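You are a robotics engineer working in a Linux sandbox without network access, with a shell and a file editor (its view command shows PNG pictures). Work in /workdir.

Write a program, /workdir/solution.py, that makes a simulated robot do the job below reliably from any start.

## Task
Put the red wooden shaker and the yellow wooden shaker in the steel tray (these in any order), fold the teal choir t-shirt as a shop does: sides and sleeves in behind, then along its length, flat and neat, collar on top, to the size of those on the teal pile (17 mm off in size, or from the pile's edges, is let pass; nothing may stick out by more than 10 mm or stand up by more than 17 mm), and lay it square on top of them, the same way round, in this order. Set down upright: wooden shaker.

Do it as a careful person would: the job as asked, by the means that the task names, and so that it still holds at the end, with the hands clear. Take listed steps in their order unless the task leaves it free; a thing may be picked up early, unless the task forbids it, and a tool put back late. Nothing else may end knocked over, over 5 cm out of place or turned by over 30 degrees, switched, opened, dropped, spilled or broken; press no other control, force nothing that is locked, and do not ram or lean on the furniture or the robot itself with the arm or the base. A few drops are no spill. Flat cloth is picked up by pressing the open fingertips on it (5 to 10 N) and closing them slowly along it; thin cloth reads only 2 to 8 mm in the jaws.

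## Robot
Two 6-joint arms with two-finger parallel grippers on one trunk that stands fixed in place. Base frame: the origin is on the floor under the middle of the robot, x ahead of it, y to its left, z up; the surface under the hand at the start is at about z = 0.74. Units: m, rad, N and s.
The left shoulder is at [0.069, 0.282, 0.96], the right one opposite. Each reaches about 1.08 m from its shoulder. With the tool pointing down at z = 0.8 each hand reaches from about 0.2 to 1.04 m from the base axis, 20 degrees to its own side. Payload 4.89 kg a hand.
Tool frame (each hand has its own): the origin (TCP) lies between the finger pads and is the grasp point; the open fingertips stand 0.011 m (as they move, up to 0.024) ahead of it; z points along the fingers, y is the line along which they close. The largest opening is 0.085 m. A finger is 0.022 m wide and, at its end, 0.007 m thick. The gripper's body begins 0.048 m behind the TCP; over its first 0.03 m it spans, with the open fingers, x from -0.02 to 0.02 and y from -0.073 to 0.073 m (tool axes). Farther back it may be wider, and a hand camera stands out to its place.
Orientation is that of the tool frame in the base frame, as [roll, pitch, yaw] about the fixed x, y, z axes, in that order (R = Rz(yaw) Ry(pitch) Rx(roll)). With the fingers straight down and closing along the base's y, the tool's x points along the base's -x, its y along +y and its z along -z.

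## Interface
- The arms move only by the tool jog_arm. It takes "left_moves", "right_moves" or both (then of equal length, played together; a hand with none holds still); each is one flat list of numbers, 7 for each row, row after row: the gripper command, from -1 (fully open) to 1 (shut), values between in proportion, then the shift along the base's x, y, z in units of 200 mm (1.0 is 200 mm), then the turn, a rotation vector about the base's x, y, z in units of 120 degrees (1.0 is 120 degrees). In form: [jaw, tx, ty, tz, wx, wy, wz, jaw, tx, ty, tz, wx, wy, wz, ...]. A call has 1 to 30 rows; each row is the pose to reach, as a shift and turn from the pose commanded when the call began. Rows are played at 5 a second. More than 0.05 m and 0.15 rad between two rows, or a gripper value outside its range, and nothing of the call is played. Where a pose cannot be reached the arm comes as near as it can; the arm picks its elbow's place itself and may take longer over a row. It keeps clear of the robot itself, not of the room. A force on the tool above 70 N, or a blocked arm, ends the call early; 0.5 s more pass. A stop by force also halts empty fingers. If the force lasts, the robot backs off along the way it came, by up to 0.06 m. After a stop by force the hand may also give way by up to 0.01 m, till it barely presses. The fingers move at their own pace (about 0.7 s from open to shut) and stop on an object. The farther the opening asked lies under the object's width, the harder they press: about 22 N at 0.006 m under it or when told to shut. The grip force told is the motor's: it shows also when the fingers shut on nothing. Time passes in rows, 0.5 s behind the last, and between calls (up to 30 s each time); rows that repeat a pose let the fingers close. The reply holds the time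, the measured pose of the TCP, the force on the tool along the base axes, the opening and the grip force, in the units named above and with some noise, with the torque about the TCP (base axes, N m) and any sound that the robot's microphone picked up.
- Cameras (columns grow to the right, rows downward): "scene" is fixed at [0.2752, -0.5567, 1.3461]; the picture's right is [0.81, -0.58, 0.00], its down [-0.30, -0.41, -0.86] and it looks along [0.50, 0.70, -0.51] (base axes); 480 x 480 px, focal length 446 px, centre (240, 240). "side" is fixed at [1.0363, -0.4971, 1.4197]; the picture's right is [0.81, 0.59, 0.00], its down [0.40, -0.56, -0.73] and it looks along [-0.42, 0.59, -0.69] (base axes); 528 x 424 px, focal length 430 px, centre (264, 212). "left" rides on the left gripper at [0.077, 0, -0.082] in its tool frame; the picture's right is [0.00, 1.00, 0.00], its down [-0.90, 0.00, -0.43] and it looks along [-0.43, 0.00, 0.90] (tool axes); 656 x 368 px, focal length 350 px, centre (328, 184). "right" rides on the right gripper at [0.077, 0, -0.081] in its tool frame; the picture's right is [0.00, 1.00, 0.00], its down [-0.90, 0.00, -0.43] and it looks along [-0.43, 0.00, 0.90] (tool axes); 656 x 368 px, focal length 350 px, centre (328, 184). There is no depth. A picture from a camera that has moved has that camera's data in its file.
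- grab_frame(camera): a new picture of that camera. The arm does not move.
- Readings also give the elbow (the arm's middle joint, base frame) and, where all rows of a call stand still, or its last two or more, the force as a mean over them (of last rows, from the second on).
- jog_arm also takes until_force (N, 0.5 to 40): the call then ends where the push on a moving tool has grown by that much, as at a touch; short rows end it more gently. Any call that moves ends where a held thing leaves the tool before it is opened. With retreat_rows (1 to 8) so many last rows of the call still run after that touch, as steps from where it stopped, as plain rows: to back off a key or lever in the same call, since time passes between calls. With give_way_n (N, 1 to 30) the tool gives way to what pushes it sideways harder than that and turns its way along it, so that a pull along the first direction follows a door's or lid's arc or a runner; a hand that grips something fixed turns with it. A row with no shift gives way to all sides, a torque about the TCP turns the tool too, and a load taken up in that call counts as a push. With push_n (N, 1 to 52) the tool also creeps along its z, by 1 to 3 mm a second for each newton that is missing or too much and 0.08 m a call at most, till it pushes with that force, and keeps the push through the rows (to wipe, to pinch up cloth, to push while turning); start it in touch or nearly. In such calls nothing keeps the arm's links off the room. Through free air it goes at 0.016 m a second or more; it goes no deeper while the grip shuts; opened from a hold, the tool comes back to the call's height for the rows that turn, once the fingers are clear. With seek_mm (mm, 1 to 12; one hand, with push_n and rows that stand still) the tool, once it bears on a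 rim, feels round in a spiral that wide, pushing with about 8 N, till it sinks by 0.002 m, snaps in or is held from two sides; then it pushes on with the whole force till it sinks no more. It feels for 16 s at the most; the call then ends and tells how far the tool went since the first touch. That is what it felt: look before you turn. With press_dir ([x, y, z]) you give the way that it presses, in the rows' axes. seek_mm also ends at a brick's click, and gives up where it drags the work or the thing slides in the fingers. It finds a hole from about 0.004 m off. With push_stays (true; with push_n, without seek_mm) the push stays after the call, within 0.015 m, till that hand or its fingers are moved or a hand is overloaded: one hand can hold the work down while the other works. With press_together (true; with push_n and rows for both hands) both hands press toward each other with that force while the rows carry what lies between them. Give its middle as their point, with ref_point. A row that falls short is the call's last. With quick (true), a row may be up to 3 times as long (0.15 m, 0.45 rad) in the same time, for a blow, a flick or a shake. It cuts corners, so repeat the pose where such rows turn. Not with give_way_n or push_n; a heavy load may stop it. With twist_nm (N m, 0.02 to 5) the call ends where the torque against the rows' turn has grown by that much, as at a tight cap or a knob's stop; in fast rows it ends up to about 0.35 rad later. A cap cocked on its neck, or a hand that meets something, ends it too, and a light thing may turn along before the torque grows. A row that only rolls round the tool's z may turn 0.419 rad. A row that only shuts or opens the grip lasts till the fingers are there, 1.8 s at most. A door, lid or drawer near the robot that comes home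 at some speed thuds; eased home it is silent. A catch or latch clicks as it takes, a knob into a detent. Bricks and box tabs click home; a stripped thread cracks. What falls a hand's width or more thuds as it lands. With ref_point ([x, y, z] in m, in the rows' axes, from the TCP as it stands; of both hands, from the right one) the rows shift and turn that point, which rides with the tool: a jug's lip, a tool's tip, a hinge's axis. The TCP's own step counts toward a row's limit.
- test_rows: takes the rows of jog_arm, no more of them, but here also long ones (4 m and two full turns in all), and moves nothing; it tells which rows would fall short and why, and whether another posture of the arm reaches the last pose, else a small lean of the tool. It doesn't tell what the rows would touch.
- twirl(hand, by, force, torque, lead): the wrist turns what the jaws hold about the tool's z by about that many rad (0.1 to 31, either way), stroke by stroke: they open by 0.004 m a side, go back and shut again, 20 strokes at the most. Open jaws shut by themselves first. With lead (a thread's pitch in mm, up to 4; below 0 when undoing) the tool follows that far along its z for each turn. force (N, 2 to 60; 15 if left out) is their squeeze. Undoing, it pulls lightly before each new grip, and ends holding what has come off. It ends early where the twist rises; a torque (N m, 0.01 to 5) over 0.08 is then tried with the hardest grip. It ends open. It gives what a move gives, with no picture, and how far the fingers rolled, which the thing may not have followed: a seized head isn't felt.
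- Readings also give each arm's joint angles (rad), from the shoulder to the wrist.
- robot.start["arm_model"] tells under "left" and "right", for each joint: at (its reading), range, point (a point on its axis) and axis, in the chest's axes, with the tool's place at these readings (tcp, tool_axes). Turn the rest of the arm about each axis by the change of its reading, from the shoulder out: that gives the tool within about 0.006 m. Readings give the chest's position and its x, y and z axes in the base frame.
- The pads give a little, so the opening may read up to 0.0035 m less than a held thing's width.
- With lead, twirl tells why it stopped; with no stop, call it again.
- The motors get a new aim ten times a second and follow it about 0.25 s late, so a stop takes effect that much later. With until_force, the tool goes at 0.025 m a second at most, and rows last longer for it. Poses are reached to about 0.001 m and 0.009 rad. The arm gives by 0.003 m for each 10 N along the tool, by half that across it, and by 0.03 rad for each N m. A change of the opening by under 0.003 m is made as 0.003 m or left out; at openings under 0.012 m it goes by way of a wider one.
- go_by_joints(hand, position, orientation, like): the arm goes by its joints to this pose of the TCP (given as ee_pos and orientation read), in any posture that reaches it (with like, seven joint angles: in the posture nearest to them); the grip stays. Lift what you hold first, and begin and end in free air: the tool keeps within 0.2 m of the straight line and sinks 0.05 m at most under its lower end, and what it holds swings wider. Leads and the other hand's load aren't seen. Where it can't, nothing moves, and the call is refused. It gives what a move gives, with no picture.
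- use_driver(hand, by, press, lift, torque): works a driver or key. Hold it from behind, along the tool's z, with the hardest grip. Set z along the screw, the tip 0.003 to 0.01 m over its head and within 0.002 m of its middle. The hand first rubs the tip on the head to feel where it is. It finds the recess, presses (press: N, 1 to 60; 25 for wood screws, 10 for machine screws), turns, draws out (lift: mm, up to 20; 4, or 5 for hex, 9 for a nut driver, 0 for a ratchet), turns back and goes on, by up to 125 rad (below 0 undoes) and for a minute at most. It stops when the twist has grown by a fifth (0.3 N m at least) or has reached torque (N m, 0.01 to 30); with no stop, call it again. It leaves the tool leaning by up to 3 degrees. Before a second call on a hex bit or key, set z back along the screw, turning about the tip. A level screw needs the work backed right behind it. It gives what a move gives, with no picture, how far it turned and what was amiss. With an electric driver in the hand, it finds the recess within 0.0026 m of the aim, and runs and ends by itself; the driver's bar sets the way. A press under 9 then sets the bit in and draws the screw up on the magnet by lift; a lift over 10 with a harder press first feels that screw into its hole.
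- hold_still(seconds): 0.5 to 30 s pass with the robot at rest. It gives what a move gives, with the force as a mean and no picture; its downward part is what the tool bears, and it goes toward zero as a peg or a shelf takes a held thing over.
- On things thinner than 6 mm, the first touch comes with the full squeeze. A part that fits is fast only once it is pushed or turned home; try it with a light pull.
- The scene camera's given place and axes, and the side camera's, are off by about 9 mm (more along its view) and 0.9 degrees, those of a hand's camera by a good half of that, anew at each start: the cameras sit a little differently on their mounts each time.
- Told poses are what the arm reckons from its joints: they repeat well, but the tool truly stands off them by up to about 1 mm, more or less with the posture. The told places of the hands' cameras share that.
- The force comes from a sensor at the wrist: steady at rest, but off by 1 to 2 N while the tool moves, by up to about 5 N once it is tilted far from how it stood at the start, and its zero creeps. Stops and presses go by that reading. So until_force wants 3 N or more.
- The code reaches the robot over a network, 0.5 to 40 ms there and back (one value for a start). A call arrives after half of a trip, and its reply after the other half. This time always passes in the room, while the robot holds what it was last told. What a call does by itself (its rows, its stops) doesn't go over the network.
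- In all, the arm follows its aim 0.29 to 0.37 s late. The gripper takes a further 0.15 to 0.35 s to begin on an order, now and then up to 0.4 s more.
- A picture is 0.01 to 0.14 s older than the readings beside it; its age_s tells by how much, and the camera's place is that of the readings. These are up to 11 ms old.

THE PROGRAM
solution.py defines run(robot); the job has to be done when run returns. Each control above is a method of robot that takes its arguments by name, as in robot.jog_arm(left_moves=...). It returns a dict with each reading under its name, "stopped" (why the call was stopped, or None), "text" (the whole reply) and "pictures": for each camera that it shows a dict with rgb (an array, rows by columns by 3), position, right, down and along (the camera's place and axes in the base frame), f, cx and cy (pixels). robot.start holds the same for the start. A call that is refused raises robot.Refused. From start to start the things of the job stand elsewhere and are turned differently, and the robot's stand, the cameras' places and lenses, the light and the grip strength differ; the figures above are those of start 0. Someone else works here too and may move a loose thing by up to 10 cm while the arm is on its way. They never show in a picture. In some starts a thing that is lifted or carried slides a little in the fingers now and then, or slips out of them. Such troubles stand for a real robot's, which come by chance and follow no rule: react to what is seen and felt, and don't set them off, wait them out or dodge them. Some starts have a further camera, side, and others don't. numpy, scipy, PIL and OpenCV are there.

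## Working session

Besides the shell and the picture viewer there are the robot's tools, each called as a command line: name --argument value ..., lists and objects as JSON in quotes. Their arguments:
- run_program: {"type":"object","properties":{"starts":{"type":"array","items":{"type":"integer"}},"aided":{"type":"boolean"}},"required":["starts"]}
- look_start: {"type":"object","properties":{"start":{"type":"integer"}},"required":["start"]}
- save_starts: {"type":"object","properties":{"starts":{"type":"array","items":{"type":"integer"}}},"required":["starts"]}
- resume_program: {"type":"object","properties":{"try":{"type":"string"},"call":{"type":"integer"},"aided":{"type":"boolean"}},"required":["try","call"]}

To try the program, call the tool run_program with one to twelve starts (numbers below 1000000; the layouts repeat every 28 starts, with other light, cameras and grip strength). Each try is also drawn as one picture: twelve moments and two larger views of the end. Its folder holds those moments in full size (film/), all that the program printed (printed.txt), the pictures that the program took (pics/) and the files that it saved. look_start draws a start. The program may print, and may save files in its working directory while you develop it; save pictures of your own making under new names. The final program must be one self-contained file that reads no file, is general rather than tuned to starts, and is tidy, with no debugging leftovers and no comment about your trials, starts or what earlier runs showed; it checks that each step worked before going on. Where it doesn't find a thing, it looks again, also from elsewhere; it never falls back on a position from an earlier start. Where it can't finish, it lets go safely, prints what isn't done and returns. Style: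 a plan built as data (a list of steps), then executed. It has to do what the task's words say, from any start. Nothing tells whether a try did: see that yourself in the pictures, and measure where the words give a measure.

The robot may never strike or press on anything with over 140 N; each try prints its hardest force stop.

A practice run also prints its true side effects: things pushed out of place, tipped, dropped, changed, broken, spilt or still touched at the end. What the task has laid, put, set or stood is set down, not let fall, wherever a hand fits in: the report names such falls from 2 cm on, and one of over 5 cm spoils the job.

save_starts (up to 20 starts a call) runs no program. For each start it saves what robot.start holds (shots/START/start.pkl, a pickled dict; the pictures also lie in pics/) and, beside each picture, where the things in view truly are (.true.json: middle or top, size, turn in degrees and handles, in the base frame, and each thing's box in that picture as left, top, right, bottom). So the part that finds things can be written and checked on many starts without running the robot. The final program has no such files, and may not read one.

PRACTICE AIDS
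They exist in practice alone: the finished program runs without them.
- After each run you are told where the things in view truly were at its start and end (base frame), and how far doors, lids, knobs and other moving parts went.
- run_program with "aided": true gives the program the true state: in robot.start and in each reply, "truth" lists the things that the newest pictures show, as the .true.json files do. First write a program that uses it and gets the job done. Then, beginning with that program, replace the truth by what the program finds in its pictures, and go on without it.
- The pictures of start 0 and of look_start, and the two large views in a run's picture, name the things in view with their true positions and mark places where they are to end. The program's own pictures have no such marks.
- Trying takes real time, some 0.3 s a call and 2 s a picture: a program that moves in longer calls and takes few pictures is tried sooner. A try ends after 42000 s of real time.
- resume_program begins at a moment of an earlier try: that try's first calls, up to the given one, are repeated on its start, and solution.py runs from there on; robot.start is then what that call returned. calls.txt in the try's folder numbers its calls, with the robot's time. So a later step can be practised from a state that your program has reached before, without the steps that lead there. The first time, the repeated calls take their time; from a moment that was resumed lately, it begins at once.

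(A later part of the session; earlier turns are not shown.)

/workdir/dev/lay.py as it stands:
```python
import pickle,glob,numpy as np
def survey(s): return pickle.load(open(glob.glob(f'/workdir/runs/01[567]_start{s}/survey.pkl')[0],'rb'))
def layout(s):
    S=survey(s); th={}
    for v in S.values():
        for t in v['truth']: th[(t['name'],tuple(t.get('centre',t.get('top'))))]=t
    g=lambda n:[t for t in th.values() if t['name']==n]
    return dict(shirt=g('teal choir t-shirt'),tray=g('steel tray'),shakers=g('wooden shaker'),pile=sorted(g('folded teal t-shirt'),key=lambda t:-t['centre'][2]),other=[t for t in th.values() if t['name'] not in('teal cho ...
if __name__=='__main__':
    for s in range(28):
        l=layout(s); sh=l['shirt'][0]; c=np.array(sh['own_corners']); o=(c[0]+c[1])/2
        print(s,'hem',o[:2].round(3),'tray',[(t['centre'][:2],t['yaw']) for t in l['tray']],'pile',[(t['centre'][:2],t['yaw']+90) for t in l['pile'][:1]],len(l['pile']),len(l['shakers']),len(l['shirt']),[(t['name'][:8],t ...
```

```bash
cd /workdir && cat src/d_arms.py src/e_look.py src/c_things.py
```

```text
# ---------------------------------------------------------------- arms

TIPS_AHEAD = 0.024
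WIDE_OPEN, SHUT = 0.085, 0.0
ARM_BASES = {'left': np.array([0.06, 0.42, 0.96]), 'right': np.array([0.06, -0.42, 0.96])}
LONGEST_STRETCH = 0.803
UPRIGHT = np.zeros(2)
DOWN = [0, 0, -1]


@dataclass
class Aim:
    """A goal for a hand; what is left out stays as it is.

    The tip is where the shut fingers end. The lean is in degrees and points the way that the fingers do.
    """
    tip: np.ndarray = None
    yaw: float = None
    lean: np.ndarray = None
    opening: float = None

    def after(self, state):
        parts = zip((self.tip, self.yaw, self.lean, self.opening), np.split(state, [3, 4, 6]))
        return np.hstack([old if new is None else new for new, old in parts]).astype(float)


def tool(yaw, lean):
    """The tool's axes: fingers down and turned by the yaw, then leaned."""
    leaned = Rotation.from_rotvec(np.radians([lean[1], -lean[0], 0])) * Rotation.from_rotvec([0, 0, np.radians(yaw)])
    return leaned.as_matrix() @ np.diag([-1.0, 1.0, -1.0])


def outward(hand, point):
    return azimuth(np.asarray(point)[:2] - ARM_BASES[hand][:2])


def stretch(hand, tip, yaw, lean):
    """How far the wrist is from the shoulder when the hand is there."""
    side, along = (1 if hand == 'right' else -1), tool(yaw, lean)[:, 2]
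    wrist = tip - (TIPS_AHEAD + 0.242) * along - ARM_BASES[hand]
    swing = azimuth(wrist) - side * np.degrees(np.arcsin(min(1, 0.134 / norm(wrist[:2]))))
    across = at(unit(swing + 90), 0)
    link = np.cross(along, across)
    return norm(wrist - 0.1 * link / norm(link) - side * 0.134 * across)


def reaching(hand, state):
    """The TCP's position and axes for a state, with the tool leaned outward as far as the arm needs."""
    tip, yaw, lean = state[:3], state[3], state[4:6]
    way = unit(outward(hand, tip))
    if stretch(hand, tip, yaw, lean) > LONGEST_STRETCH:
        if stretch(hand, tip, yaw, lean + 45 * way) > LONGEST_STRETCH:
            raise Trouble(f'the {hand} hand cannot reach {tip.round(2)}')
        lean = lean + way * brentq(lambda more: stretch(hand, tip, yaw, lean + more * way) - LONGEST_STRETCH, 0, 45)
    axes = tool(yaw, lean)
    return tip - TIPS_AHEAD * axes[:, 2], axes


def step_between(pose, other):
    return other[0] - pose[0], Rotation.from_matrix(other[1] @ pose[1].T).as_rotvec()


class Arms:
    """Moves the hands through aims, and takes pictures with their cameras."""

    def __init__(self, robot):
        self.robot = robot
        self.reading = robot.start
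        self.openings = {hand: min(self.width(hand), WIDE_OPEN) for hand in HANDS}
        self.mounts = {hand: np.zeros(6) for hand in HANDS}

    def width(self, hand):
        return self.reading[f'{hand}_width']

    def pose(self, hand):
        return (np.array(self.reading[f'{hand}_ee_pos']),
                Rotation.from_euler('xyz', self.reading[f'{hand}_orientation']).as_matrix())

    def tip(self, hand):
        position, axes = self.pose(hand)
        return position + TIPS_AHEAD * axes[:, 2]

    def state(self, hand):
        """The hand's tip, yaw, lean and opening, as one vector."""
        tip, axes = self.tip(hand), self.pose(hand)[1]
        lean = np.degrees(np.arccos(np.clip(-axes[2, 2], -1, 1))) * unit(azimuth(axes[:, 2]))
        yaw = azimuth((tool(0, lean) @ tool(0, UPRIGHT).T).T @ -axes[:, 0])
        return np.hstack([tip, outward(hand, tip) + wrap(yaw - outward(hand, tip)), lean, self.openings[hand]])

    def look(self, hand):
        picture = self.robot.grab_frame(camera=hand)['pictures'][hand]
        return View(picture, self.pose(hand), self.width(hand), self.mounts[hand])

    def move(self, ways, speed=0.24, **options):
        """Takes each hand through its aims, in step with the other. Tells whether a touch ended the move."""
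        states = {hand: self.state(hand) for hand in ways}
        tracks = {hand: [] for hand in ways}
        for index in range(max(len(way) for way in ways.values())):
            goals = {hand: way[min(index, len(way) - 1)].after(states[hand]) for hand, way in ways.items()}
            for hand, rows in self._leg(states, goals, speed).items():
                tracks[hand] += rows
            states = goals
        calls = np.array_split(np.arange(len(rows := next(iter(tracks.values())))), -(-len(rows) // 30))
        return any(self._play({hand: [track[i] for i in call] for hand, track in tracks.items()}, options)
                   for call in calls)

    def grip(self, **openings):
        self.move({hand: [Aim(opening=opening)] for hand, opening in openings.items()})

    def shift(self, hands, offset, **options):
        return self.move({hand: [Aim(self.tip(hand) + offset)] for hand in hands}, **options)

    @staticmethod
    def _leg(states, goals, speed):
        """The fewest rows that lead from the states to the goals within the speed and the rows' limits."""
        count = 1
        while True:
            shares = np.linspace(0, 1, count + 1)[:, None]
            path = {hand: states[hand] + shares * (goals[hand] - states[hand]) for hand in states}
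            poses = {hand: [reaching(hand, state) for state in path[hand]] for hand in states}
            steps = [step_between(*pair) for line in poses.values() for pair in zip(line, line[1:])]
            excess = max(max(norm(shift) * 5 / speed, norm(turn) / 0.135) for shift, turn in steps)
            if excess < 1.001:
                return {hand: list(zip(poses[hand], path[hand][:, 6]))[1:] for hand in states}
            count = max(count + 1, int(count * excess))

    def _play(self, tracks, options):
        moves = {}
        for hand, track in tracks.items():
            rows = [(1 - 2 * opening / WIDE_OPEN, *step_between(self.pose(hand), pose)) for pose, opening in track]
            moves[f'{hand}_moves'] = [float(value) for jaw, shift, turn in rows for value in
                                      (np.clip(jaw, -1, 1), *(shift / 0.2), *(turn / np.radians(120)))]
            self.openings[hand] = track[-1][1]
        try:
            self.reading = self.robot.jog_arm(**moves, **options)
        except self.robot.Refused as refusal:
            raise Trouble(f'a move was refused: {refusal}')
        stopped = self.reading['stopped']
        if stopped and 'until_force' in options and 'as was asked' in stopped:
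            return True
        if stopped:
            raise Trouble(stopped)
        for hand, track in tracks.items():
            if norm(step_between(self.pose(hand), track[-1][0])[0][:2 if 'push_n' in options else 3]) > 0.012:
                raise Trouble(f'the {hand} hand fell short of its aim')
        return False


# ---------------------------------------------------------------- looking around

@dataclass
class Job:
    """The arms, and what is known of the scene."""
    arms: Arms
    table_edge: float = None
    shirt: Shirt = None
    shirt_side: float = None
    pile: Shirt = None
    pile_home: Frame = None
    tray: Frame = None
    shakers: dict = None
    laid: bool = False


def vantage(point, height, yaw=0.0):
    """An aim that puts the camera at that height over the table, with the point well inside its picture."""
    tip = np.asarray(point)[:2] - (0.45 * height - 0.077) * unit(yaw)
    return Aim(at(tip, TABLE + height - 0.106), yaw, UPRIGHT, WIDE_OPEN)


def vantages(point, height, yaw=0.0):
    """A vantage of the point, then further ones around it."""
    offsets = [(0, 0, 0), (0, -0.08, -25), (0, 0.08, 25), (-0.1, 0, 0), (0.08, 0, 0), (0, -0.18, 0), (0, 0.18, 0)]
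    return [vantage(np.asarray(point)[:2] + (x, y), height, yaw + turn) for x, y, turn in offsets]


def search(arms, hand, aims, find, what):
    """Looks from one aim after the other till the thing is found."""
    for aim in aims:
        try:
            arms.move({hand: [aim]})
            found = find(arms.look(hand))
        except Trouble:
            continue
        if found is not None:
            return found
    raise Trouble(f'{what} was not found')


def park(arms, hand):
    """Draws a hand up and back to its own side, out of the other's way."""
    place = np.array([0.55, 0.36, 0.98] if hand == 'left' else [0.58, -0.64, 0.98])
    if norm(arms.tip(hand) - place) > 0.02:
        arms.move({hand: [Aim(at(arms.tip(hand), max(arms.tip(hand)[2], 0.88))), Aim(place, 0, UPRIGHT)]})


def tune_camera(job, hand):
    """Finds the open shirt, and tunes the hand's camera on its outline."""
    arms, views = job.arms, []

    def sight(view):
        views.append(view)
        return find_shirt(view, [OPEN], middle, 0.4)

    middle = job.shirt.frame.world([0.15, 0]) if job.shirt else np.array([0.76, -0.23])
    shirt = search(arms, hand, vantages(middle, 0.47 if hand == 'right' else 0.4), sight, 'the shirt')
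    arms.move({hand: [vantage(shirt.frame.world([0.2, -0.02]), 0.31, -80)]})
    arms.mounts[hand], frame = calibrate([views[-1], arms.look(hand)], shirt.frame)
    job.shirt = Shirt(OPEN, frame)
    return views[-1]


def look_at_shirt(job):
    stage, middle = job.shirt.stage, job.shirt.middle
    yaw = wrap(job.shirt.frame.heading + 90, 180) if stage in (HALF_FOLDED, STRIP) else 0
    height, ahead = [(0.47, -0.05), (0.46, 0), (0.4, 0.045), (0.33, -0.015)][stage]
    park(job.arms, 'left')
    job.shirt = search(job.arms, 'right', vantages(middle + ahead * unit(yaw), height, yaw),
                       lambda view: find_shirt(view, range(max(stage - 1, 0), stage + 1), middle), 'the shirt')


def sight_pile(job):
    middle = job.pile.middle if job.pile else job.shirt.frame.world([0.22, -0.43])
    find = find_stack if job.laid else find_pile
    return search(job.arms, 'right', vantages(middle - (0.04, 0), 0.38), lambda view: find(view, middle), 'the pile')


def look_at_pile(job):
    job.pile = sight_pile(job)


def survey(job):
    arms = job.arms
    park(arms, 'left')
    job.table_edge = find_table_edge(tune_camera(job, 'right')) or search(
        arms, 'right', vantages(job.shirt.frame.origin, 0.35), find_table_edge, "the table's edge")
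    look_at_pile(job)
    job.pile_home = job.pile.frame
    park(arms, 'right')
    tune_camera(job, 'left')
    job.shirt_side = job.shirt.frame.world(SHAPES[OPEN][-1])[1]


def grid(middle, half, step, z):
    """A square of points at one level; rows run along x and columns along y."""
    steps = np.arange(-half, half + step / 2, step)
    return np.stack(np.broadcast_arrays(middle[0] + steps[:, None], middle[1] + steps, z), axis=-1)


def find_table_edge(view):
    """The x at which the floor gives way to the table's near edge, or None."""
    redness, blueness = view.tints()
    points = grid(view.position[:2] + (0.12, 0), 0.2, 0.002, TABLE)
    seen = view.sample(view.clear, points) > 0
    floor = seen & (view.sample(blueness, points) > 0.13) & (view.sample(redness, points) > -0.12)
    top = seen & ~floor
    steps = [floor[row - 5:row].mean() * top[row:row + 5].mean() for row in range(5, len(points) - 5)]
    return float(points[5 + int(np.argmax(steps)), 0, 0] - 0.001) if max(steps) > 0.25 else None


def find_tray(view):
    """The frame of the tray's rim, with u along its length, or None."""
    redness, blueness = view.tints()
    seen = ((cv2.dilate(view.paint('red') | view.paint('yellow'), disc(5)) == 0) & (view.clear > 0)).astype(np.float32)
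    steel = cv2.GaussianBlur(np.where((redness > -0.45) & (blueness > 0.17), seen, -seen), (0, 0), 1.5)
    cells = grid((0, 0), 0.1, 0.003, 0).reshape(-1, 3)[:, :2]
    outside = (abs(cells) - (TRAY_LENGTH / 2, TRAY_WIDTH / 2)).max(axis=1)
    inside, around = cells[outside < 0], cells[abs(outside - 0.01) < 0.01]

    def mean(image, part, guess):
        places = Frame(guess[:2], 1000 * guess[2]).world(part)
        return view.sample(image, np.column_stack([places, np.full(len(places), TRAY_RIM)])).mean()

    def mismatch(guess):
        return mean(steel, around, guess) - mean(steel, inside, guess)

    points = grid(view.position[:2], 0.5, 0.005, TRAY_RIM)
    level = view.sample(steel, points)
    blobs = cv2.blur(level, (22, 22)) - 0.9 * cv2.blur(level, (44, 44))
    middle = points[np.unravel_index(blobs.argmax(), blobs.shape)][:2]
    starts = sorted((np.array([*middle, heading / 1000]) for heading in range(0, 180, 15)), key=mismatch)
    best = min((minimize(mismatch, start, method='Nelder-Mead',
                         options=dict(initial_simplex=start + np.eye(4, 3) * 0.012, xatol=2e-4, fatol=1e-3))
                for start in starts[:4]), key=lambda result: result.fun).x
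    plain = all(mean(seen, part, best) > 0.55 and sign * mean(steel, part, best) > 0.55 * mean(seen, part, best)
                for part, sign in ((inside, 1), (around, -1)))
    return Frame(best[:2], wrap(1000 * best[2], 180)) if plain else None


@dataclass
class Shaker:
    """Where a shaker is; the axis is its heading if it lies on its side, else None."""
    place: np.ndarray
    axis: float = None
    misfit: float = 0.0

    def rims(self):
        """Points round both ends of its painted part."""
        ring = 0.02 * unit(np.arange(0, 360, 15)).T
        if self.axis is None:
            return np.array([at(self.place + point, TABLE + z) for point in ring for z in (0.012, SHAKER_HEIGHT)])
        frame = Frame(self.place, self.axis)
        return np.array([at(frame.world([u, v]), TABLE + SHAKER_RADIUS + z) for v, z in ring for u in (-0.029, 0.029)])


def fit_shaker(view, pixels):
    """The cylinder that best explains a silhouette. Reflections blur it, so a lying one has to fit much better."""
    ways = unit(np.arange(0, 360, 15))
    extents = (pixels @ ways).max(axis=0)
    start = view.ground(pixels.mean(axis=0), TABLE + 0.03)

    def misfit(guess):
        rims = Shaker(guess[:2], *(1000 * guess[2:])).rims()
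        return ((view.pixels(rims) @ ways).max(axis=0) - extents) * norm(rims[0] - view.position) / view.picture['f']

    fits = [least_squares(misfit, np.array([*start, *axis]), loss='soft_l1', f_scale=0.002, diff_step=1e-3)
            for axis in ([], [0.03], [0.09], [0.15])]
    best = min(fits, key=lambda fit: fit.cost * (1 if len(fit.x) == 2 else 4))
    return Shaker(best.x[:2], *(1000 * best.x[2:]), misfit=float(np.median(abs(best.fun))))


def find_shaker(view, colour):
    """The shaker of that colour, or None. The shirts' yellow logos are passed over."""
    centimetre = disc(int(0.005 * view.picture['f'] / (view.position[2] - TRAY_RIM)) * 2 + 1)
    painted = cv2.morphologyEx(view.paint(colour), cv2.MORPH_CLOSE, centimetre)
    cv2.drawContours(painted, outer_contours(painted), -1, 1, cv2.FILLED)
    contours = outer_contours(cv2.morphologyEx(painted, cv2.MORPH_OPEN, centimetre))
    around_fingers = cv2.erode(view.clear, disc(7))
    fits = []
    for contour in contours:
        pixels = cv2.convexHull(contour)[:, 0]
        area = cv2.contourArea(view.ground(pixels, TABLE + 0.04).astype(np.float32))
        whole = around_fingers[pixels[:, 1], pixels[:, 0]].all()
        if whole and 0.0008 < area < 0.008 and not on_teal(view, pixels):
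            fits.append(fit_shaker(view, pixels.astype(float)))
    return min((fit for fit in fits if fit.misfit < 0.003), key=lambda fit: fit.misfit, default=None)


def on_teal(view, pixels):
    """Whether a patch is a print: as wide as the logo, and with teal nearly all round it."""
    middle = pixels.mean(axis=0)
    ring = np.clip(middle + 1.25 * (pixels - middle), 0, np.array(view.teal.shape[::-1]) - 1).astype(int)
    width = min(cv2.minAreaRect(view.ground(pixels, TABLE + 0.01).astype(np.float32))[1])
    return view.teal[ring[:, 1], ring[:, 0]].mean() > 0.6 and width > 0.057
```

```bash
cd /workdir && cat src/g_cloth.py; cat dev/dbg.py; cat dev/mock.py
```

```text
# ---------------------------------------------------------------- handling cloth

EMPTY_JAWS = 0.0012


@dataclass
class Grip:
    """Where a hand is to press on cloth. The fingers close across the yaw and lean along it as reach demands."""
    point: np.ndarray
    yaw: float
    opening: float
    height: float = 0.0005
    lean: np.ndarray = None

    def aim(self, hand, above=0.0):
        lean = min(stance(hand, self.point, self.yaw), 35) * unit(self.yaw) if self.lean is None else self.lean
        z = TABLE + self.height + 0.011 * np.sin(np.radians(norm(lean))) + above
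        return Aim(at(self.point, z), self.yaw, lean, self.opening)


def approach(arms, grips, heights):
    arms.move({hand: [grip.aim(hand, above) for above in heights] for hand, grip in grips.items()})


def pinch(arms, grips, least=0.002):
    """Presses the open fingertips on the cloth and closes them slowly along it. A good bite reads least or more."""
    approach(arms, grips, (0.08, 0.03, 0))
    arms.move({hand: [Aim(arms.tip(hand) + (-1) ** row * at(0.0003 * unit(grip.yaw), 0),
                          opening=grip.opening * max(1 - row / 4, 0)) for row in range(1, 8)]
               for hand, grip in grips.items()}, push_n=7, press_dir=DOWN)
    check_hold(arms, grips, least)


def check_hold(arms, hands, least=EMPTY_JAWS):
    for hand in hands:
        if arms.width(hand) < least:
            raise Trouble(f'the {hand} hand has no proper hold on the cloth')


def carry(arms, hands, frame, stations, upright=False, **options):
    """Moves hands as if they were fixed to the frame, which goes through stations of (frame, height)."""
    ways = {}
    for hand in hands:
        state = arms.state(hand)
        ways[hand] = [Aim(at(goal.world(frame.local(state[:2])), state[2] if z is None else z),
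                          state[3] + goal.heading - frame.heading,
                          state[4:6] * (1 - upright * (index + 1) / len(stations)))
                      for index, (goal, z) in enumerate(stations)]
    arms.move(ways, **options)


def between(frame, goal, count):
    """Frames that lead from one to the other in even steps."""
    shift, turn = goal.origin - frame.origin, goal.heading - frame.heading
    return [Frame(frame.origin + share * shift, frame.heading + share * turn)
            for share in np.arange(1, count + 1) / count]


def slide(arms, grips, start, end):
    """Slides what lies under the open fingers over the table, as if fixed to a frame that goes from start to end."""
    approach(arms, grips, (0.08, 0.012))
    for hand in grips:
        if not arms.shift([hand], up(-0.04), until_force=3):
            raise Trouble(f'the {hand} hand did not touch the shirt')
    carry(arms, grips, start, [(frame, None) for frame in between(start, end, 6)], speed=0.1, push_n=3, press_dir=DOWN)
    arms.shift(grips, up(0.06))


def brush_off(arms, way, rise):
    """Lets go of an edge that has been folded over, and brushes it out flat the way it came."""
    arms.move({hand: [Aim(arms.tip(hand) + at(0.015 * way, 0), opening=0.04)] for hand in HANDS})
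    arms.move({hand: [Aim(arms.tip(hand) + at(0.03 * way, rise)), Aim(arms.tip(hand) + at(0.03 * way, 0.06))]
               for hand in HANDS}, speed=0.12)


# ---------------------------------------------------------------- folding

HEM_PINCH, SHOULDER_PINCH = np.array([0.018, -0.1]), np.array([0.397, -0.097])
SHOULDER_BITE = 0.02
SHOULDER_LANES = {'left': -0.078, 'right': 0.078}
# The shoulders' way over the strip as (u, v, height). It swerves, so that the loose sleeve lands pointing inward.
OVER_THE_HEM = [(0.307, 0.02, 0.104), (0.21, 0.025, 0.113), (0.1, 0.017, 0.096)]


def tray_side(job):
    return job.tray.world(rectangle(TRAY_LENGTH, TRAY_WIDTH))[:, 1].min()


def hem_stance(frame):
    return stance('left', frame.world(HEM_PINCH), frame.heading)


def swing_hem(job):
    """Turns the open shirt about its right shoulder, so that the left hand reaches across its hem with ease."""
    frame = job.shirt.frame
    pivot = frame.moved(*SHOULDER_PINCH)
    goals = [pivot.moved(turn=-turn) for turn in range(5, 21)]
    goal = next((goal for goal in goals if hem_stance(goal.moved(*-SHOULDER_PINCH)) <= 12), goals[-1])
    grips = {'left': Grip(frame.world([0.035, 0.125]), frame.heading, 0.05, 0.012),
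             'right': Grip(frame.world([0.375, -0.097]), frame.heading, WIDE_OPEN, 0.012)}
    slide(job.arms, grips, pivot, goal)
    job.shirt = Shirt(OPEN, goal.moved(*-SHOULDER_PINCH))


def fold_first_side(job):
    """Lifts the shirt by its right fold line, and draws it over the table's edge so that it lands face down."""
    arms, shirt, edge = job.arms, job.shirt.frame, job.table_edge
    hem, shoulder = job.shirt.spot(*HEM_PINCH), job.shirt.spot(*SHOULDER_PINCH)
    park(arms, 'right')
    pinch(arms, {'left': Grip(hem, shirt.heading, 0.036)})
    arms.move({'left': [Aim(arms.tip('left') + up(0.005), lean=33 * unit(-75))]})
    pinch(arms, {'right': Grip(shoulder, shirt.heading, 0.036)})
    arms.shift(['right'], at(0.003 * unit(shirt.heading), 0.005))

    held = Frame((hem + shoulder) / 2, azimuth(shoulder - hem))
    lifted = Frame(held.origin + (-0.05, 0.02), held.heading - 3)
    y = tray_side(job) - 0.04 - 0.208
    hanging = Frame(np.array([edge - 0.12, y]), -90)
    rise = zip([lifted] + between(lifted, hanging, 12), np.linspace(0.81, 1.09, 13))
    carry(arms, HANDS, held, list(rise), upright=True)
    check_hold(arms, HANDS)
    wipe = [(-0.12, 0.09), (-0.04, 0.045), (0.28, 0.035), (0.35, 0.008)]
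    carry(arms, HANDS, hanging, [(Frame(np.array([edge + x, y]), -90), TABLE + z) for x, z in wipe], speed=0.17)
    job.shirt = Shirt(HALF_FOLDED, Frame(np.array([edge + 0.37, y]), -90).moved(-0.208, -HALF_WIDTH))
    arms.grip(left=0.03, right=0.03)
    arms.shift(HANDS, up(0.06))


def fold_second_side(job):
    """Turns the other side over by the hem's corner and the sleeve's tip."""
    arms, shirt = job.arms, job.shirt
    frame = shirt.frame
    shoulder, hem = frame.world(shirt.outline.side(frame, (0.37, HALF_WIDTH), (0.04, HALF_WIDTH)))
    crease = Frame(hem, azimuth(shoulder - hem)).moved(0, -FOLDED_WIDTH - 0.003)
    across = unit(crease.heading + 90)
    grips = {'left': Grip(shirt.spot(0.02, -0.15), frame.heading, 0.036),
             'right': Grip(shirt.spot(0.336, -0.234), frame.heading, 0.04)}
    pinch(arms, grips)
    ways = {}
    for hand, slack in zip(HANDS, (0.012, 0.02)):
        radius = -crease.local(grips[hand].point)[1] - slack
        ways[hand] = [Aim(at(grips[hand].point + radius * (1 - np.cos(angle)) * across,
                             TABLE + 0.008 + 0.007 * angle / np.pi + 0.75 * radius * np.sin(angle)))
                      for angle in np.linspace(0, np.pi, 7)[1:]]
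    arms.move(ways, speed=0.15)
    job.shirt = Shirt(STRIP, frame)
    brush_off(arms, across, 0.002)


def slanted(job):
    """Where the strip has to lie for both hands to reach its shoulders."""
    return Frame(np.array([job.table_edge + 0.385, tray_side(job) - 0.11]), -135)


def turn_strip(job):
    frame, goal = job.shirt.frame, slanted(job)
    lean = stance('left', goal.world([0.06, -0.05]), outward('left', goal.origin)) * unit(outward('left', goal.origin))
    grips = {'left': Grip(frame.world([0.06, -0.05]), frame.heading + 75, 0.02, 0.012, lean),
             'right': Grip(frame.world([0.35, 0]), frame.heading + 180, WIDE_OPEN, 0.012)}
    slide(job.arms, grips, frame.moved(0.22), goal.moved(0.22))
    job.shirt = Shirt(STRIP, goal)


def fold_length(job):
    """Takes both shoulders, draws the strip back within reach, and turns its collar end over onto the hem."""
    arms, shirt = job.arms, job.shirt
    frame, yaw = shirt.frame, shirt.frame.heading + 90
    bites = {hand: shirt.outline.reach(frame, v, 0.427) - SHOULDER_BITE for hand, v in SHOULDER_LANES.items()}
    grips = {hand: Grip(frame.world([bites[hand], v]), yaw, 0.042, 0.002) for hand, v in SHOULDER_LANES.items()}
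    grips['left'].lean = max(stance('left', grips['left'].point, yaw), 22) * unit(yaw)
    pinch(arms, grips)
    arms.move({hand: [Aim(arms.tip(hand) + at(np.sign(v) * 0.004 * unit(yaw), 0.015))]
               for hand, v in SHOULDER_LANES.items()})

    start = np.mean(list(bites.values()))
    draw = next(u for u in np.arange(0.03, 0.3, 0.01) if stance('right', frame.world([u, 0.078]), yaw, 0.8) <= 5)
    arc = [(frame.moved(draw + u, v), TABLE + z)
           for u, v, z in [(start, 0, 0.025), (start - 0.03, 0, 0.068)] + OVER_THE_HEM]
    carry(arms, HANDS, frame.moved(start), arc, speed=0.15)
    check_hold(arms, HANDS)
    hem = find_hem(arms, frame.moved(draw))
    landing = [(hem.moved(0.03, 0.002), TABLE + 0.056), (hem.moved(-0.004), TABLE + 0.02)]
    carry(arms, HANDS, arc[-1][0], landing, speed=0.12)
    job.shirt = Shirt(PACKET, hem.moved(0.18, 0, 180))
    brush_off(arms, -unit(hem.heading), 0.009)


def find_hem(arms, frame):
    """The strip's frame, set on its hem as each hand sees its own corner from above."""
    left, right = (arms.look(hand).outline(TABLE + 0.004, TABLE + 0.007).around(frame.world([-0.03, v]), 0.12)
                   for hand, v in zip(HANDS, (-0.06, 0.06)))
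    return (left + right).fit(SHAPES[STRIP], frame.moved(0.012), gates=(0.12, 0.08, 0.05, 0.03, 0.02, 0.012))


# ---------------------------------------------------------------- onto the pile

PILE_GAP = 0.055


def dock(job):
    """Where the pile has to stand for both hands to reach it, with room for the packet beyond its collar."""
    return Frame(np.array([job.table_edge + 0.1, min(tray_side(job) - 0.305, -0.2)]), 28).moved(-FOLDED_LENGTH / 2)


def beyond(pile):
    return pile.moved(FOLDED_LENGTH + PILE_GAP)


def slide_packet(job, goal):
    start, end = job.shirt.frame.moved(0.1), goal.moved(0.1)
    yaw = outward('right', end.origin) + start.heading - end.heading
    slide(job.arms, {'right': Grip(start.origin, yaw, WIDE_OPEN, 0.02, UPRIGHT)}, start, end)
    job.shirt = Shirt(PACKET, goal)


def sideways_curve(start, end, side):
    """Frames that lead from one to the other and always move straight to their left (side 1) or right (-1)."""
    pace = 1.1 * side * norm(end.origin - start.origin)
    curve = CubicHermiteSpline([0, 1], [start.origin, end.origin], pace * np.array([start.axes[1], end.axes[1]]))
    return [Frame(curve(share), azimuth(side * curve(share, 1)) - 90) for share in np.linspace(0, 1, 17)]


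def push_pile(job, goal):
    """Shoves the pile to the goal, with the open fingers low against its side."""
    arms = job.arms
    start, end = job.pile.frame.moved(FOLDED_LENGTH / 2), goal.moved(FOLDED_LENGTH / 2)
    ahead, aside = start.local(end.origin)
    if abs(ahead) > 2 * abs(aside):
        raise Trouble('the pile cannot be pushed there from its side')
    side = np.sign(aside)
    lever = np.clip(0.0004 * side * (end.heading - start.heading), 0, 0.02)
    lean = 15 if side < 0 else -stance('right', start.world([lever, -0.125]), start.heading - 90)

    def aim(frame, gap=0.0, above=0.0):
        yaw = frame.heading + 90 * side
        z = TABLE - 0.008 + 0.011 * abs(np.sin(np.radians(lean))) + above
        return Aim(at(frame.world([lever, -side * (HALF_WIDTH + 0.009 + gap)]), z), yaw, lean * unit(yaw), WIDE_OPEN)

    arms.move({'right': [aim(start, 0.022, 0.14), aim(start, 0.022, 0.08)]})
    arms.move({'right': [aim(start, 0.022)] + [aim(frame) for frame in sideways_curve(start, end, side)]}, speed=0.12)
    job.pile = Shirt(PACKET, goal)
    arms.move({'right': [aim(end, 0.025), aim(end, 0.025, 0.12)]})


def lay_on_pile(job):
    """Takes the packet by both corners of its fold and draws it up onto the pile."""
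    arms, packet, pile = job.arms, job.shirt.frame, job.pile.frame.moved(0, -0.004)
    ahead, yaw = unit(packet.heading), packet.heading - 90
    lanes = {'left': 0.07, 'right': -0.07}
    aside = {'left': 18 * unit(yaw), 'right': UPRIGHT}
    pinch(arms, {hand: Grip(packet.world([0.018, v]), yaw, 0.05, 0.002, 12 * ahead + aside[hand])
                 for hand, v in lanes.items()}, least=0.005)
    way = [(packet.moved(0.018), 0.03, 12), (packet.moved(-0.002), 0.105, 15), (pile.moved(0.23), 0.14, 15),
           (pile.moved(0.13), 0.14, 20), (pile.moved(0.07), 0.123, 30),
           (pile.moved(0.026), PILE_TOP - TABLE + 0.016, 40)]
    arms.move({hand: [Aim(at(frame.world([0, v + np.sign(v) * 0.002]), TABLE + z), frame.heading - 90,
                          lean * ahead + aside[hand])
                      for frame, z, lean in way] for hand, v in lanes.items()}, speed=0.12)
    check_hold(arms, HANDS)
    arms.grip(left=0.03, right=0.03)
    arms.move({hand: [Aim(arms.tip(hand) + at(-0.04 * ahead, 0.008)), Aim(arms.tip(hand) + at(-0.05 * ahead, 0.07))]
               for hand in HANDS}, speed=0.12)


def look_for_packet(job):
    """Looks whether the packet still lies beyond the pile, and finds it there or on top."""
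    arms, place = job.arms, Shirt(PACKET, beyond(job.pile.frame)).middle
    park(arms, 'left')
    arms.move({'right': [vantage(place, 0.33)]})
    view = arms.look('right')
    job.laid = view.sample(view.teal, grid(place, 0.07, 0.01, TABLE)).mean() < 0.1
    if job.laid:
        job.shirt = sight_pile(job)
    else:
        look_at_shirt(job)


# ---- development logging
import builtins, time, os, sys, traceback
T0 = time.time(); CALLS = [0]; TRUTH = [[]]; LAST = {}
def log(*a):
    with open('log.txt', 'a') as f: builtins.print(*a, file=f)
def print(*a):
    log('PRINT', *a); builtins.print(*[str(x)[:150] for x in a])
def truth(name='teal choir t-shirt'):
    return [t for t in TRUTH[0] if t['name'] == name]
def caller():
    names = [f.name for f in traceback.extract_stack()[:-2] if f.name not in ('move', '<genexpr>', '<lambda>', 'grip', 'shift', '_play', 'carry_out', 'run', '<module>')]
    return '/'.join(names[-2:])
_p = Arms._play
def _play(self, tracks, options):
    try:
        return _p(self, tracks, options)
    finally:
        CALLS[0] += 1; r = self.reading
        log(f"[{CALLS[0]}] {caller()} t={r['clock']:.1f} real={time.time()-T0:.0f}", *[f"{h[0]}: {self.state(h)[:3].round(3)} y={self.state(h)[3]:.0f} l={norm(self.state(h)[4:6]):.0f} w={r[h+'_width']} F={r[h+'_contact_force']}" for h in tracks], (r['stopped'] or '')[:90],
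            *[l for l in r['text'].split('\n') if 'reach' in l or 'meet' in l or 'sound' in l or 'heard' in l])
Arms._play = _play
def _look(self, hand):
    r = self.robot.grab_frame(camera=hand); CALLS[0] += 1
    TRUTH[0] = r.get('truth') or []
    log(f"[{CALLS[0]}] LOOK {hand} {caller()}")
    for t in TRUTH[0]:
        if t['name'] == 'teal choir t-shirt': d = (t['own_corners'], t['neck'], t['top_z'])
        elif t['name'] in ('wooden shaker', 'steel tray', 'folded teal t-shirt'): d = (t['centre'], t['yaw'], t['tilt'])
        else: continue
        if d not in LAST.setdefault(t['name'], []): log('     T', t['name'][:12], *d); LAST[t['name']].append(d)
    with open('views.txt', 'a') as f: builtins.print(__import__('json').dumps(dict(n=CALLS[0], hand=hand, by=caller(), pose=[x.tolist() for x in self.pose(hand)], w=self.width(hand), mount=self.mounts[hand].tolist(), truth=TRUTH[0])), file=f)
    return View(r['pictures'][hand], self.pose(hand), self.width(hand), self.mounts[hand])
Arms.look = _look
def traced(name):
    f = globals()[name]
    def g(*a, **k):
        r = f(*a, **k); log('     ', name, [x for x in a if isinstance(x, str)], '->', str(r).replace('\n', ' ')[:200]); return r
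    globals()[name] = g
np.set_printoptions(precision=4, suppress=True)
for n in ('find_tray', 'find_table_edge'): traced(n)

START = int(os.getcwd().split('start')[-1]) if 'start' in os.getcwd() else -1
def _shown(name):
    f = globals()[name]
    def g(*a, **k):
        r = f(*a, **k)
        try: size = np.round(r.size(), 3) if r and r.stage >= STRIP else ''
        except Trouble: size = '?'
        log('     ', name, r and (r.stage, r.frame.origin, round(r.frame.heading, 1), 'cover', round(r.cover, 2), size)); return r
    globals()[name] = g
_shown('find_shirt'); _shown('find_pile')
# offline smoke test of solution.py: an ideal robot, and perception replaced by what the plan expects
import sys,os,pickle,numpy as np
sys.path.insert(0,'/workdir/dev'); os.makedirs('/tmp/mock',exist_ok=True); os.chdir('/tmp/mock'); open('log.txt','w').close()
exec(compile(open('/workdir/solution.py').read(),'solution','exec'),globals())
from lay import layout
class Robot:
    class Refused(Exception): pass
    def __init__(s):
        s.start=pickle.load(open('/workdir/shots/0/start.pkl','rb')); s.r=dict(s.start); s.rows=0; s.calls=0; s.r['clock']=0
    def jog_arm(s,**k):
        r=dict(s.r,stopped=None,text=''); s.calls+=1
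        for h in HANDS:
            if f'{h}_moves' not in k: continue
            m=np.array(k[f'{h}_moves']).reshape(-1,7); assert len(m)<=30; n=len(m)
            d=np.diff(np.vstack([np.zeros(7),m]),axis=0); assert norm(d[:,1:4]).max()*.2<=.05
            shift=m[-1,1:4]*.2
            if 'until_force' in k and shift[2]<-0.02 and k['until_force']!=6: shift[2]+=0.012; r['stopped']='by as much as was asked'
            r[f'{h}_ee_pos']=np.array(r[f'{h}_ee_pos'])+shift
            r[f'{h}_orientation']=(Rotation.from_rotvec(m[-1,4:]*np.radians(120))*Rotation.from_euler('xyz',r[f'{h}_orientation'])).as_euler('xyz')
            r[f'{h}_width']=max((1-m[-1,0])/2*.085,HELD[0])
        s.rows+=n; r['clock']+=n/5+.5; s.r=r; return r
    def grab_frame(s,camera): return s.start
HELD=[0.0415]
def synth(shirt):
    P = shirt.frame.world(SHAPES[shirt.stage]); pts, ns = [], []
    for a, b in zip(P, np.roll(P, -1, 0)):
        for q in np.linspace(a, b, int(norm(b - a) / 0.002) + 1): pts.append(q); ns.append(unit(azimuth(b - a) - 90))
    return Shirt(shirt.stage, shirt.frame, Outline(np.array(pts), np.array(ns)))
_Job=Job
def Job(a): 
    J[0]=_Job(a); return J[0]
J=[None]
_move=move_shaker
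def move_shaker(job,colour,other,place,floor,new_yaw):
    _move(job,colour,other,place,floor,new_yaw); SH[colour]=Shaker(np.array(place))
def find_shirt(view,stages,near,within=.2):
    if J[0].shakers: HELD[0]=0.006
    return synth(J[0].shirt or S0)
def find_pile(view,near): return synth(J[0].pile or P0)
find_stack=find_pile
def calibrate(views,shirt): return np.zeros(6),shirt
def find_table_edge(view): return EDGE
def find_tray(view): return T0_
def find_shaker(view,colour): return Shaker(SH[colour].place.copy())
def has_slid(a,b,c): return False
def find_hem(arms,frame): return frame
_lay=lay_on_pile; LAID=[0]
def lay(job): _lay(job); LAID[0]=1
for st in PLAN:
    if st.action is _lay: st.action=lay
View.sample=lambda self,image,points: np.array([0.0 if LAID[0] else 1.0])
_init=View.__init__; CACHE={}
def init(self,*a):
    if not CACHE: _init(self,*a); CACHE.update(self.__dict__)
    self.__dict__.update(CACHE)
View.__init__=init
for s in map(int,sys.argv[1:] or range(28)):
    l=layout(s); t=l['tray'][0]; p=l['pile'][0]; LAID[0]=0; HELD[0]=.0415
    EDGE=.635 if s in(20,24) else .59; T0_=Frame(np.array(t['centre'][:2]),t['yaw']); P0=Shirt(PACKET,Frame(np.array(p['centre'][:2]),p['yaw']+90).moved(-.1145))
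    c=np.array(l['shirt'][0]['own_corners'])[:,:2]; S0=Shirt(OPEN,Frame((c[0]+c[1])/2,azimuth(c[2]+c[3]-c[0]-c[1])))
    SH=dict(zip(SHAKER_COLOURS,[Shaker(np.array(x['centre'][:2])) for x in l['shakers']]))
    R=Robot(); sys.stdout.write(f'{s} '); run(R); sys.stdout.write(f"   calls {R.calls} t {R.r['clock']:.0f}\n")
```

```bash
cd /workdir && cat src/*.py > solution.py && awk 'length>120' solution.py; time python dev/mock.py 0 9 24 27 13; cat runs/031_start108/calls.txt | sed -n 60,125p; cat runs/031_start108/printed.txt; ls dev
```

```text
0 The job is done.
   calls 112 t 222
9 The job is done.
   calls 112 t 222
24 The job is done.
   calls 105 t 212
27 The job is done.
   calls 112 t 225
13 The job is done.
   calls 103 t 206
60 69.5 s jog_arm
61 70.9 s jog_arm
62 72.4 s jog_arm
63 74.2 s jog_arm
64 74.3 s grab_frame
65 75.9 s jog_arm
66 75.9 s grab_frame
67 77.4 s jog_arm
68 77.4 s grab_frame
69 79.5 s jog_arm
70 79.5 s grab_frame
71 81.6 s jog_arm
72 81.7 s grab_frame
73 83.8 s jog_arm
74 83.8 s grab_frame
75 85.3 s jog_arm
76 85.3 s grab_frame
77 87.5 s jog_arm
78 87.5 s grab_frame
79 89.3 s jog_arm
80 89.3 s grab_frame
81 91.0 s jog_arm
82 94.4 s jog_arm
83 96.5 s jog_arm
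84 96.5 s grab_frame
85 98.2 s jog_arm
86 98.2 s grab_frame
87 99.9 s jog_arm
88 102.6 s jog_arm
89 103.6 s jog_arm
90 104.9 s jog_arm
91 106.7 s jog_arm
92 106.8 s grab_frame
93 109.0 s jog_arm
94 109.0 s grab_frame
95 111.0 s jog_arm
96 111.0 s grab_frame
97 115.1 s jog_arm
98 115.1 s grab_frame
99 116.7 s jog_arm
100 120.0 s jog_arm
101 121.7 s jog_arm
102 125.3 s jog_arm
103 125.4 s grab_frame
104 127.4 s jog_arm
105 127.4 s grab_frame
106 128.6 s jog_arm
107 128.6 s grab_frame
108 131.8 s jog_arm
109 131.9 s grab_frame
110 133.5 s jog_arm
111 136.8 s jog_arm
112 138.5 s jog_arm
113 141.5 s jog_arm
114 141.6 s grab_frame
115 143.5 s jog_arm
116 143.5 s grab_frame
117 144.7 s jog_arm
118 144.7 s grab_frame
119 147.8 s jog_arm
120 147.9 s grab_frame
121 149.4 s jog_arm
122 152.8 s jog_arm
123 154.4 s jog_arm
124 157.5 s jog_arm
125 157.5 s grab_frame
put the shakers in the tray: stopped in row 5 (left hand): the held thing left the tool; the commanded pose is now the measured one
letting go: stopped in row 1 (left hand): the held thing left the tool; the commanded pose is now the measured one
put the shakers in the tray: stopped in row 5 (left hand): the held thing left the tool; the commanded pose is now the measured one
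put the shakers in the tray: something is in the way of the grip on the yellow shaker
put the shakers in the tray: something is in the way of the grip on the yellow shaker
put the shakers in the tray: something is in the way of the grip on the yellow shaker
put the shakers in the tray: something is in the way of the grip on the yellow shaker
put the shakers in the tray: something is in the way of the grip on the yellow shaker
put the shakers in the tray: something is in the way of the grip on the yellow shaker
put the shakers in the tray: something is in the way of the grip on the yellow shaker
Not done: put the shakers in the tray; bring the hem within reach; fold the first side in; fold the second side in; turn the strip; fold it along its length; have it at the pile's size; make room for the pile; fetch the pile; line the shirt up with the pile; lay the shirt on the pile; have it square on the pile; put the pile back; have the shakers still in the tray
cache_028_start34.pkl
cache_028_start35.pkl
cache_028_start36.pkl
cache_028_start38.pkl
cache_028_start40.pkl
cache_028_start42.pkl
cache_028_start45.pkl
cache_028_start48.pkl
cache_028_start50.pkl
cache_028_start53.pkl
cache_028_start54.pkl
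cache_028_start55.pkl
cache_029_start56.pkl
cache_029_start57.pkl
cache_029_start58.pkl
cache_029_start59.pkl
cache_029_start60.pkl
cache_029_start61.pkl
cache_029_start65.pkl
cache_029_start67.pkl
cache_029_start69.pkl
cache_029_start75.pkl
cache_029_start80.pkl
cache_029_start82.pkl
cache_030_start100.pkl
cache_030_start102.pkl
cache_030_start105.pkl
cache_030_start106.pkl
cache_030_start107.pkl
cache_030_start109.pkl
cache_030_start110.pkl
cache_030_start111.pkl
cache_030_start87.pkl
cache_030_start91.pkl
cache_030_start94.pkl
cache_030_start99.pkl
cache_031_start103.pkl
cache_031_start108.pkl
cache_031_start115.pkl
cache_031_start121.pkl
cache_031_start122.pkl
cache_031_start139.pkl
cache_031_start143.pkl
cache_031_start167.pkl
cache_031_start195.pkl
cache_031_start84.pkl
cache_031_start93.pkl
cache_031_start97.pkl
dbg.py
e1.py
e10.py
e11.py
e2.py
e3.py
e4.py
e5.py
e6.py
e7.py
e8.py
e9.py
ends.py
fin.py
fu.py
hm.py
hm2.py
k1.py
k2.py
k3.py
k4.py
k5.py
k6.py
kin.py
lay.py
lib.py
lib2.py
load.py
m.png
m1.png
m2.png
m3.png
mock.py
mont.py
mounts.pkl
o.py
outl.py
res.py
shk.pkl
shk_fits.pkl
solution_030.py
solution_031.py
st.py
summ.py
survey.py
sv.py
t1.py
t10.py
t11.py
t12.py
t13.py
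t14.py
t15.py
t16.py
t17.py
t18.py
t19.py
t2.py
t20.py
t21.py
t22.py
t23.py
t3.py
t30.py
t31.py
t32.py
t33.py
t34.py
t35.py
t36.py
t37.py
t38.py
t39.py
t4.py
t40.py
t41.py
t42.py
t43.py
t44.py
t45.py
t5.py
t6.py
t7.py
t8.py
t9.py
tab.py
un.py
v.py
x1.py
x2.py
real	0m4.025s
user	0m4.035s
sys	0m0.070s
```

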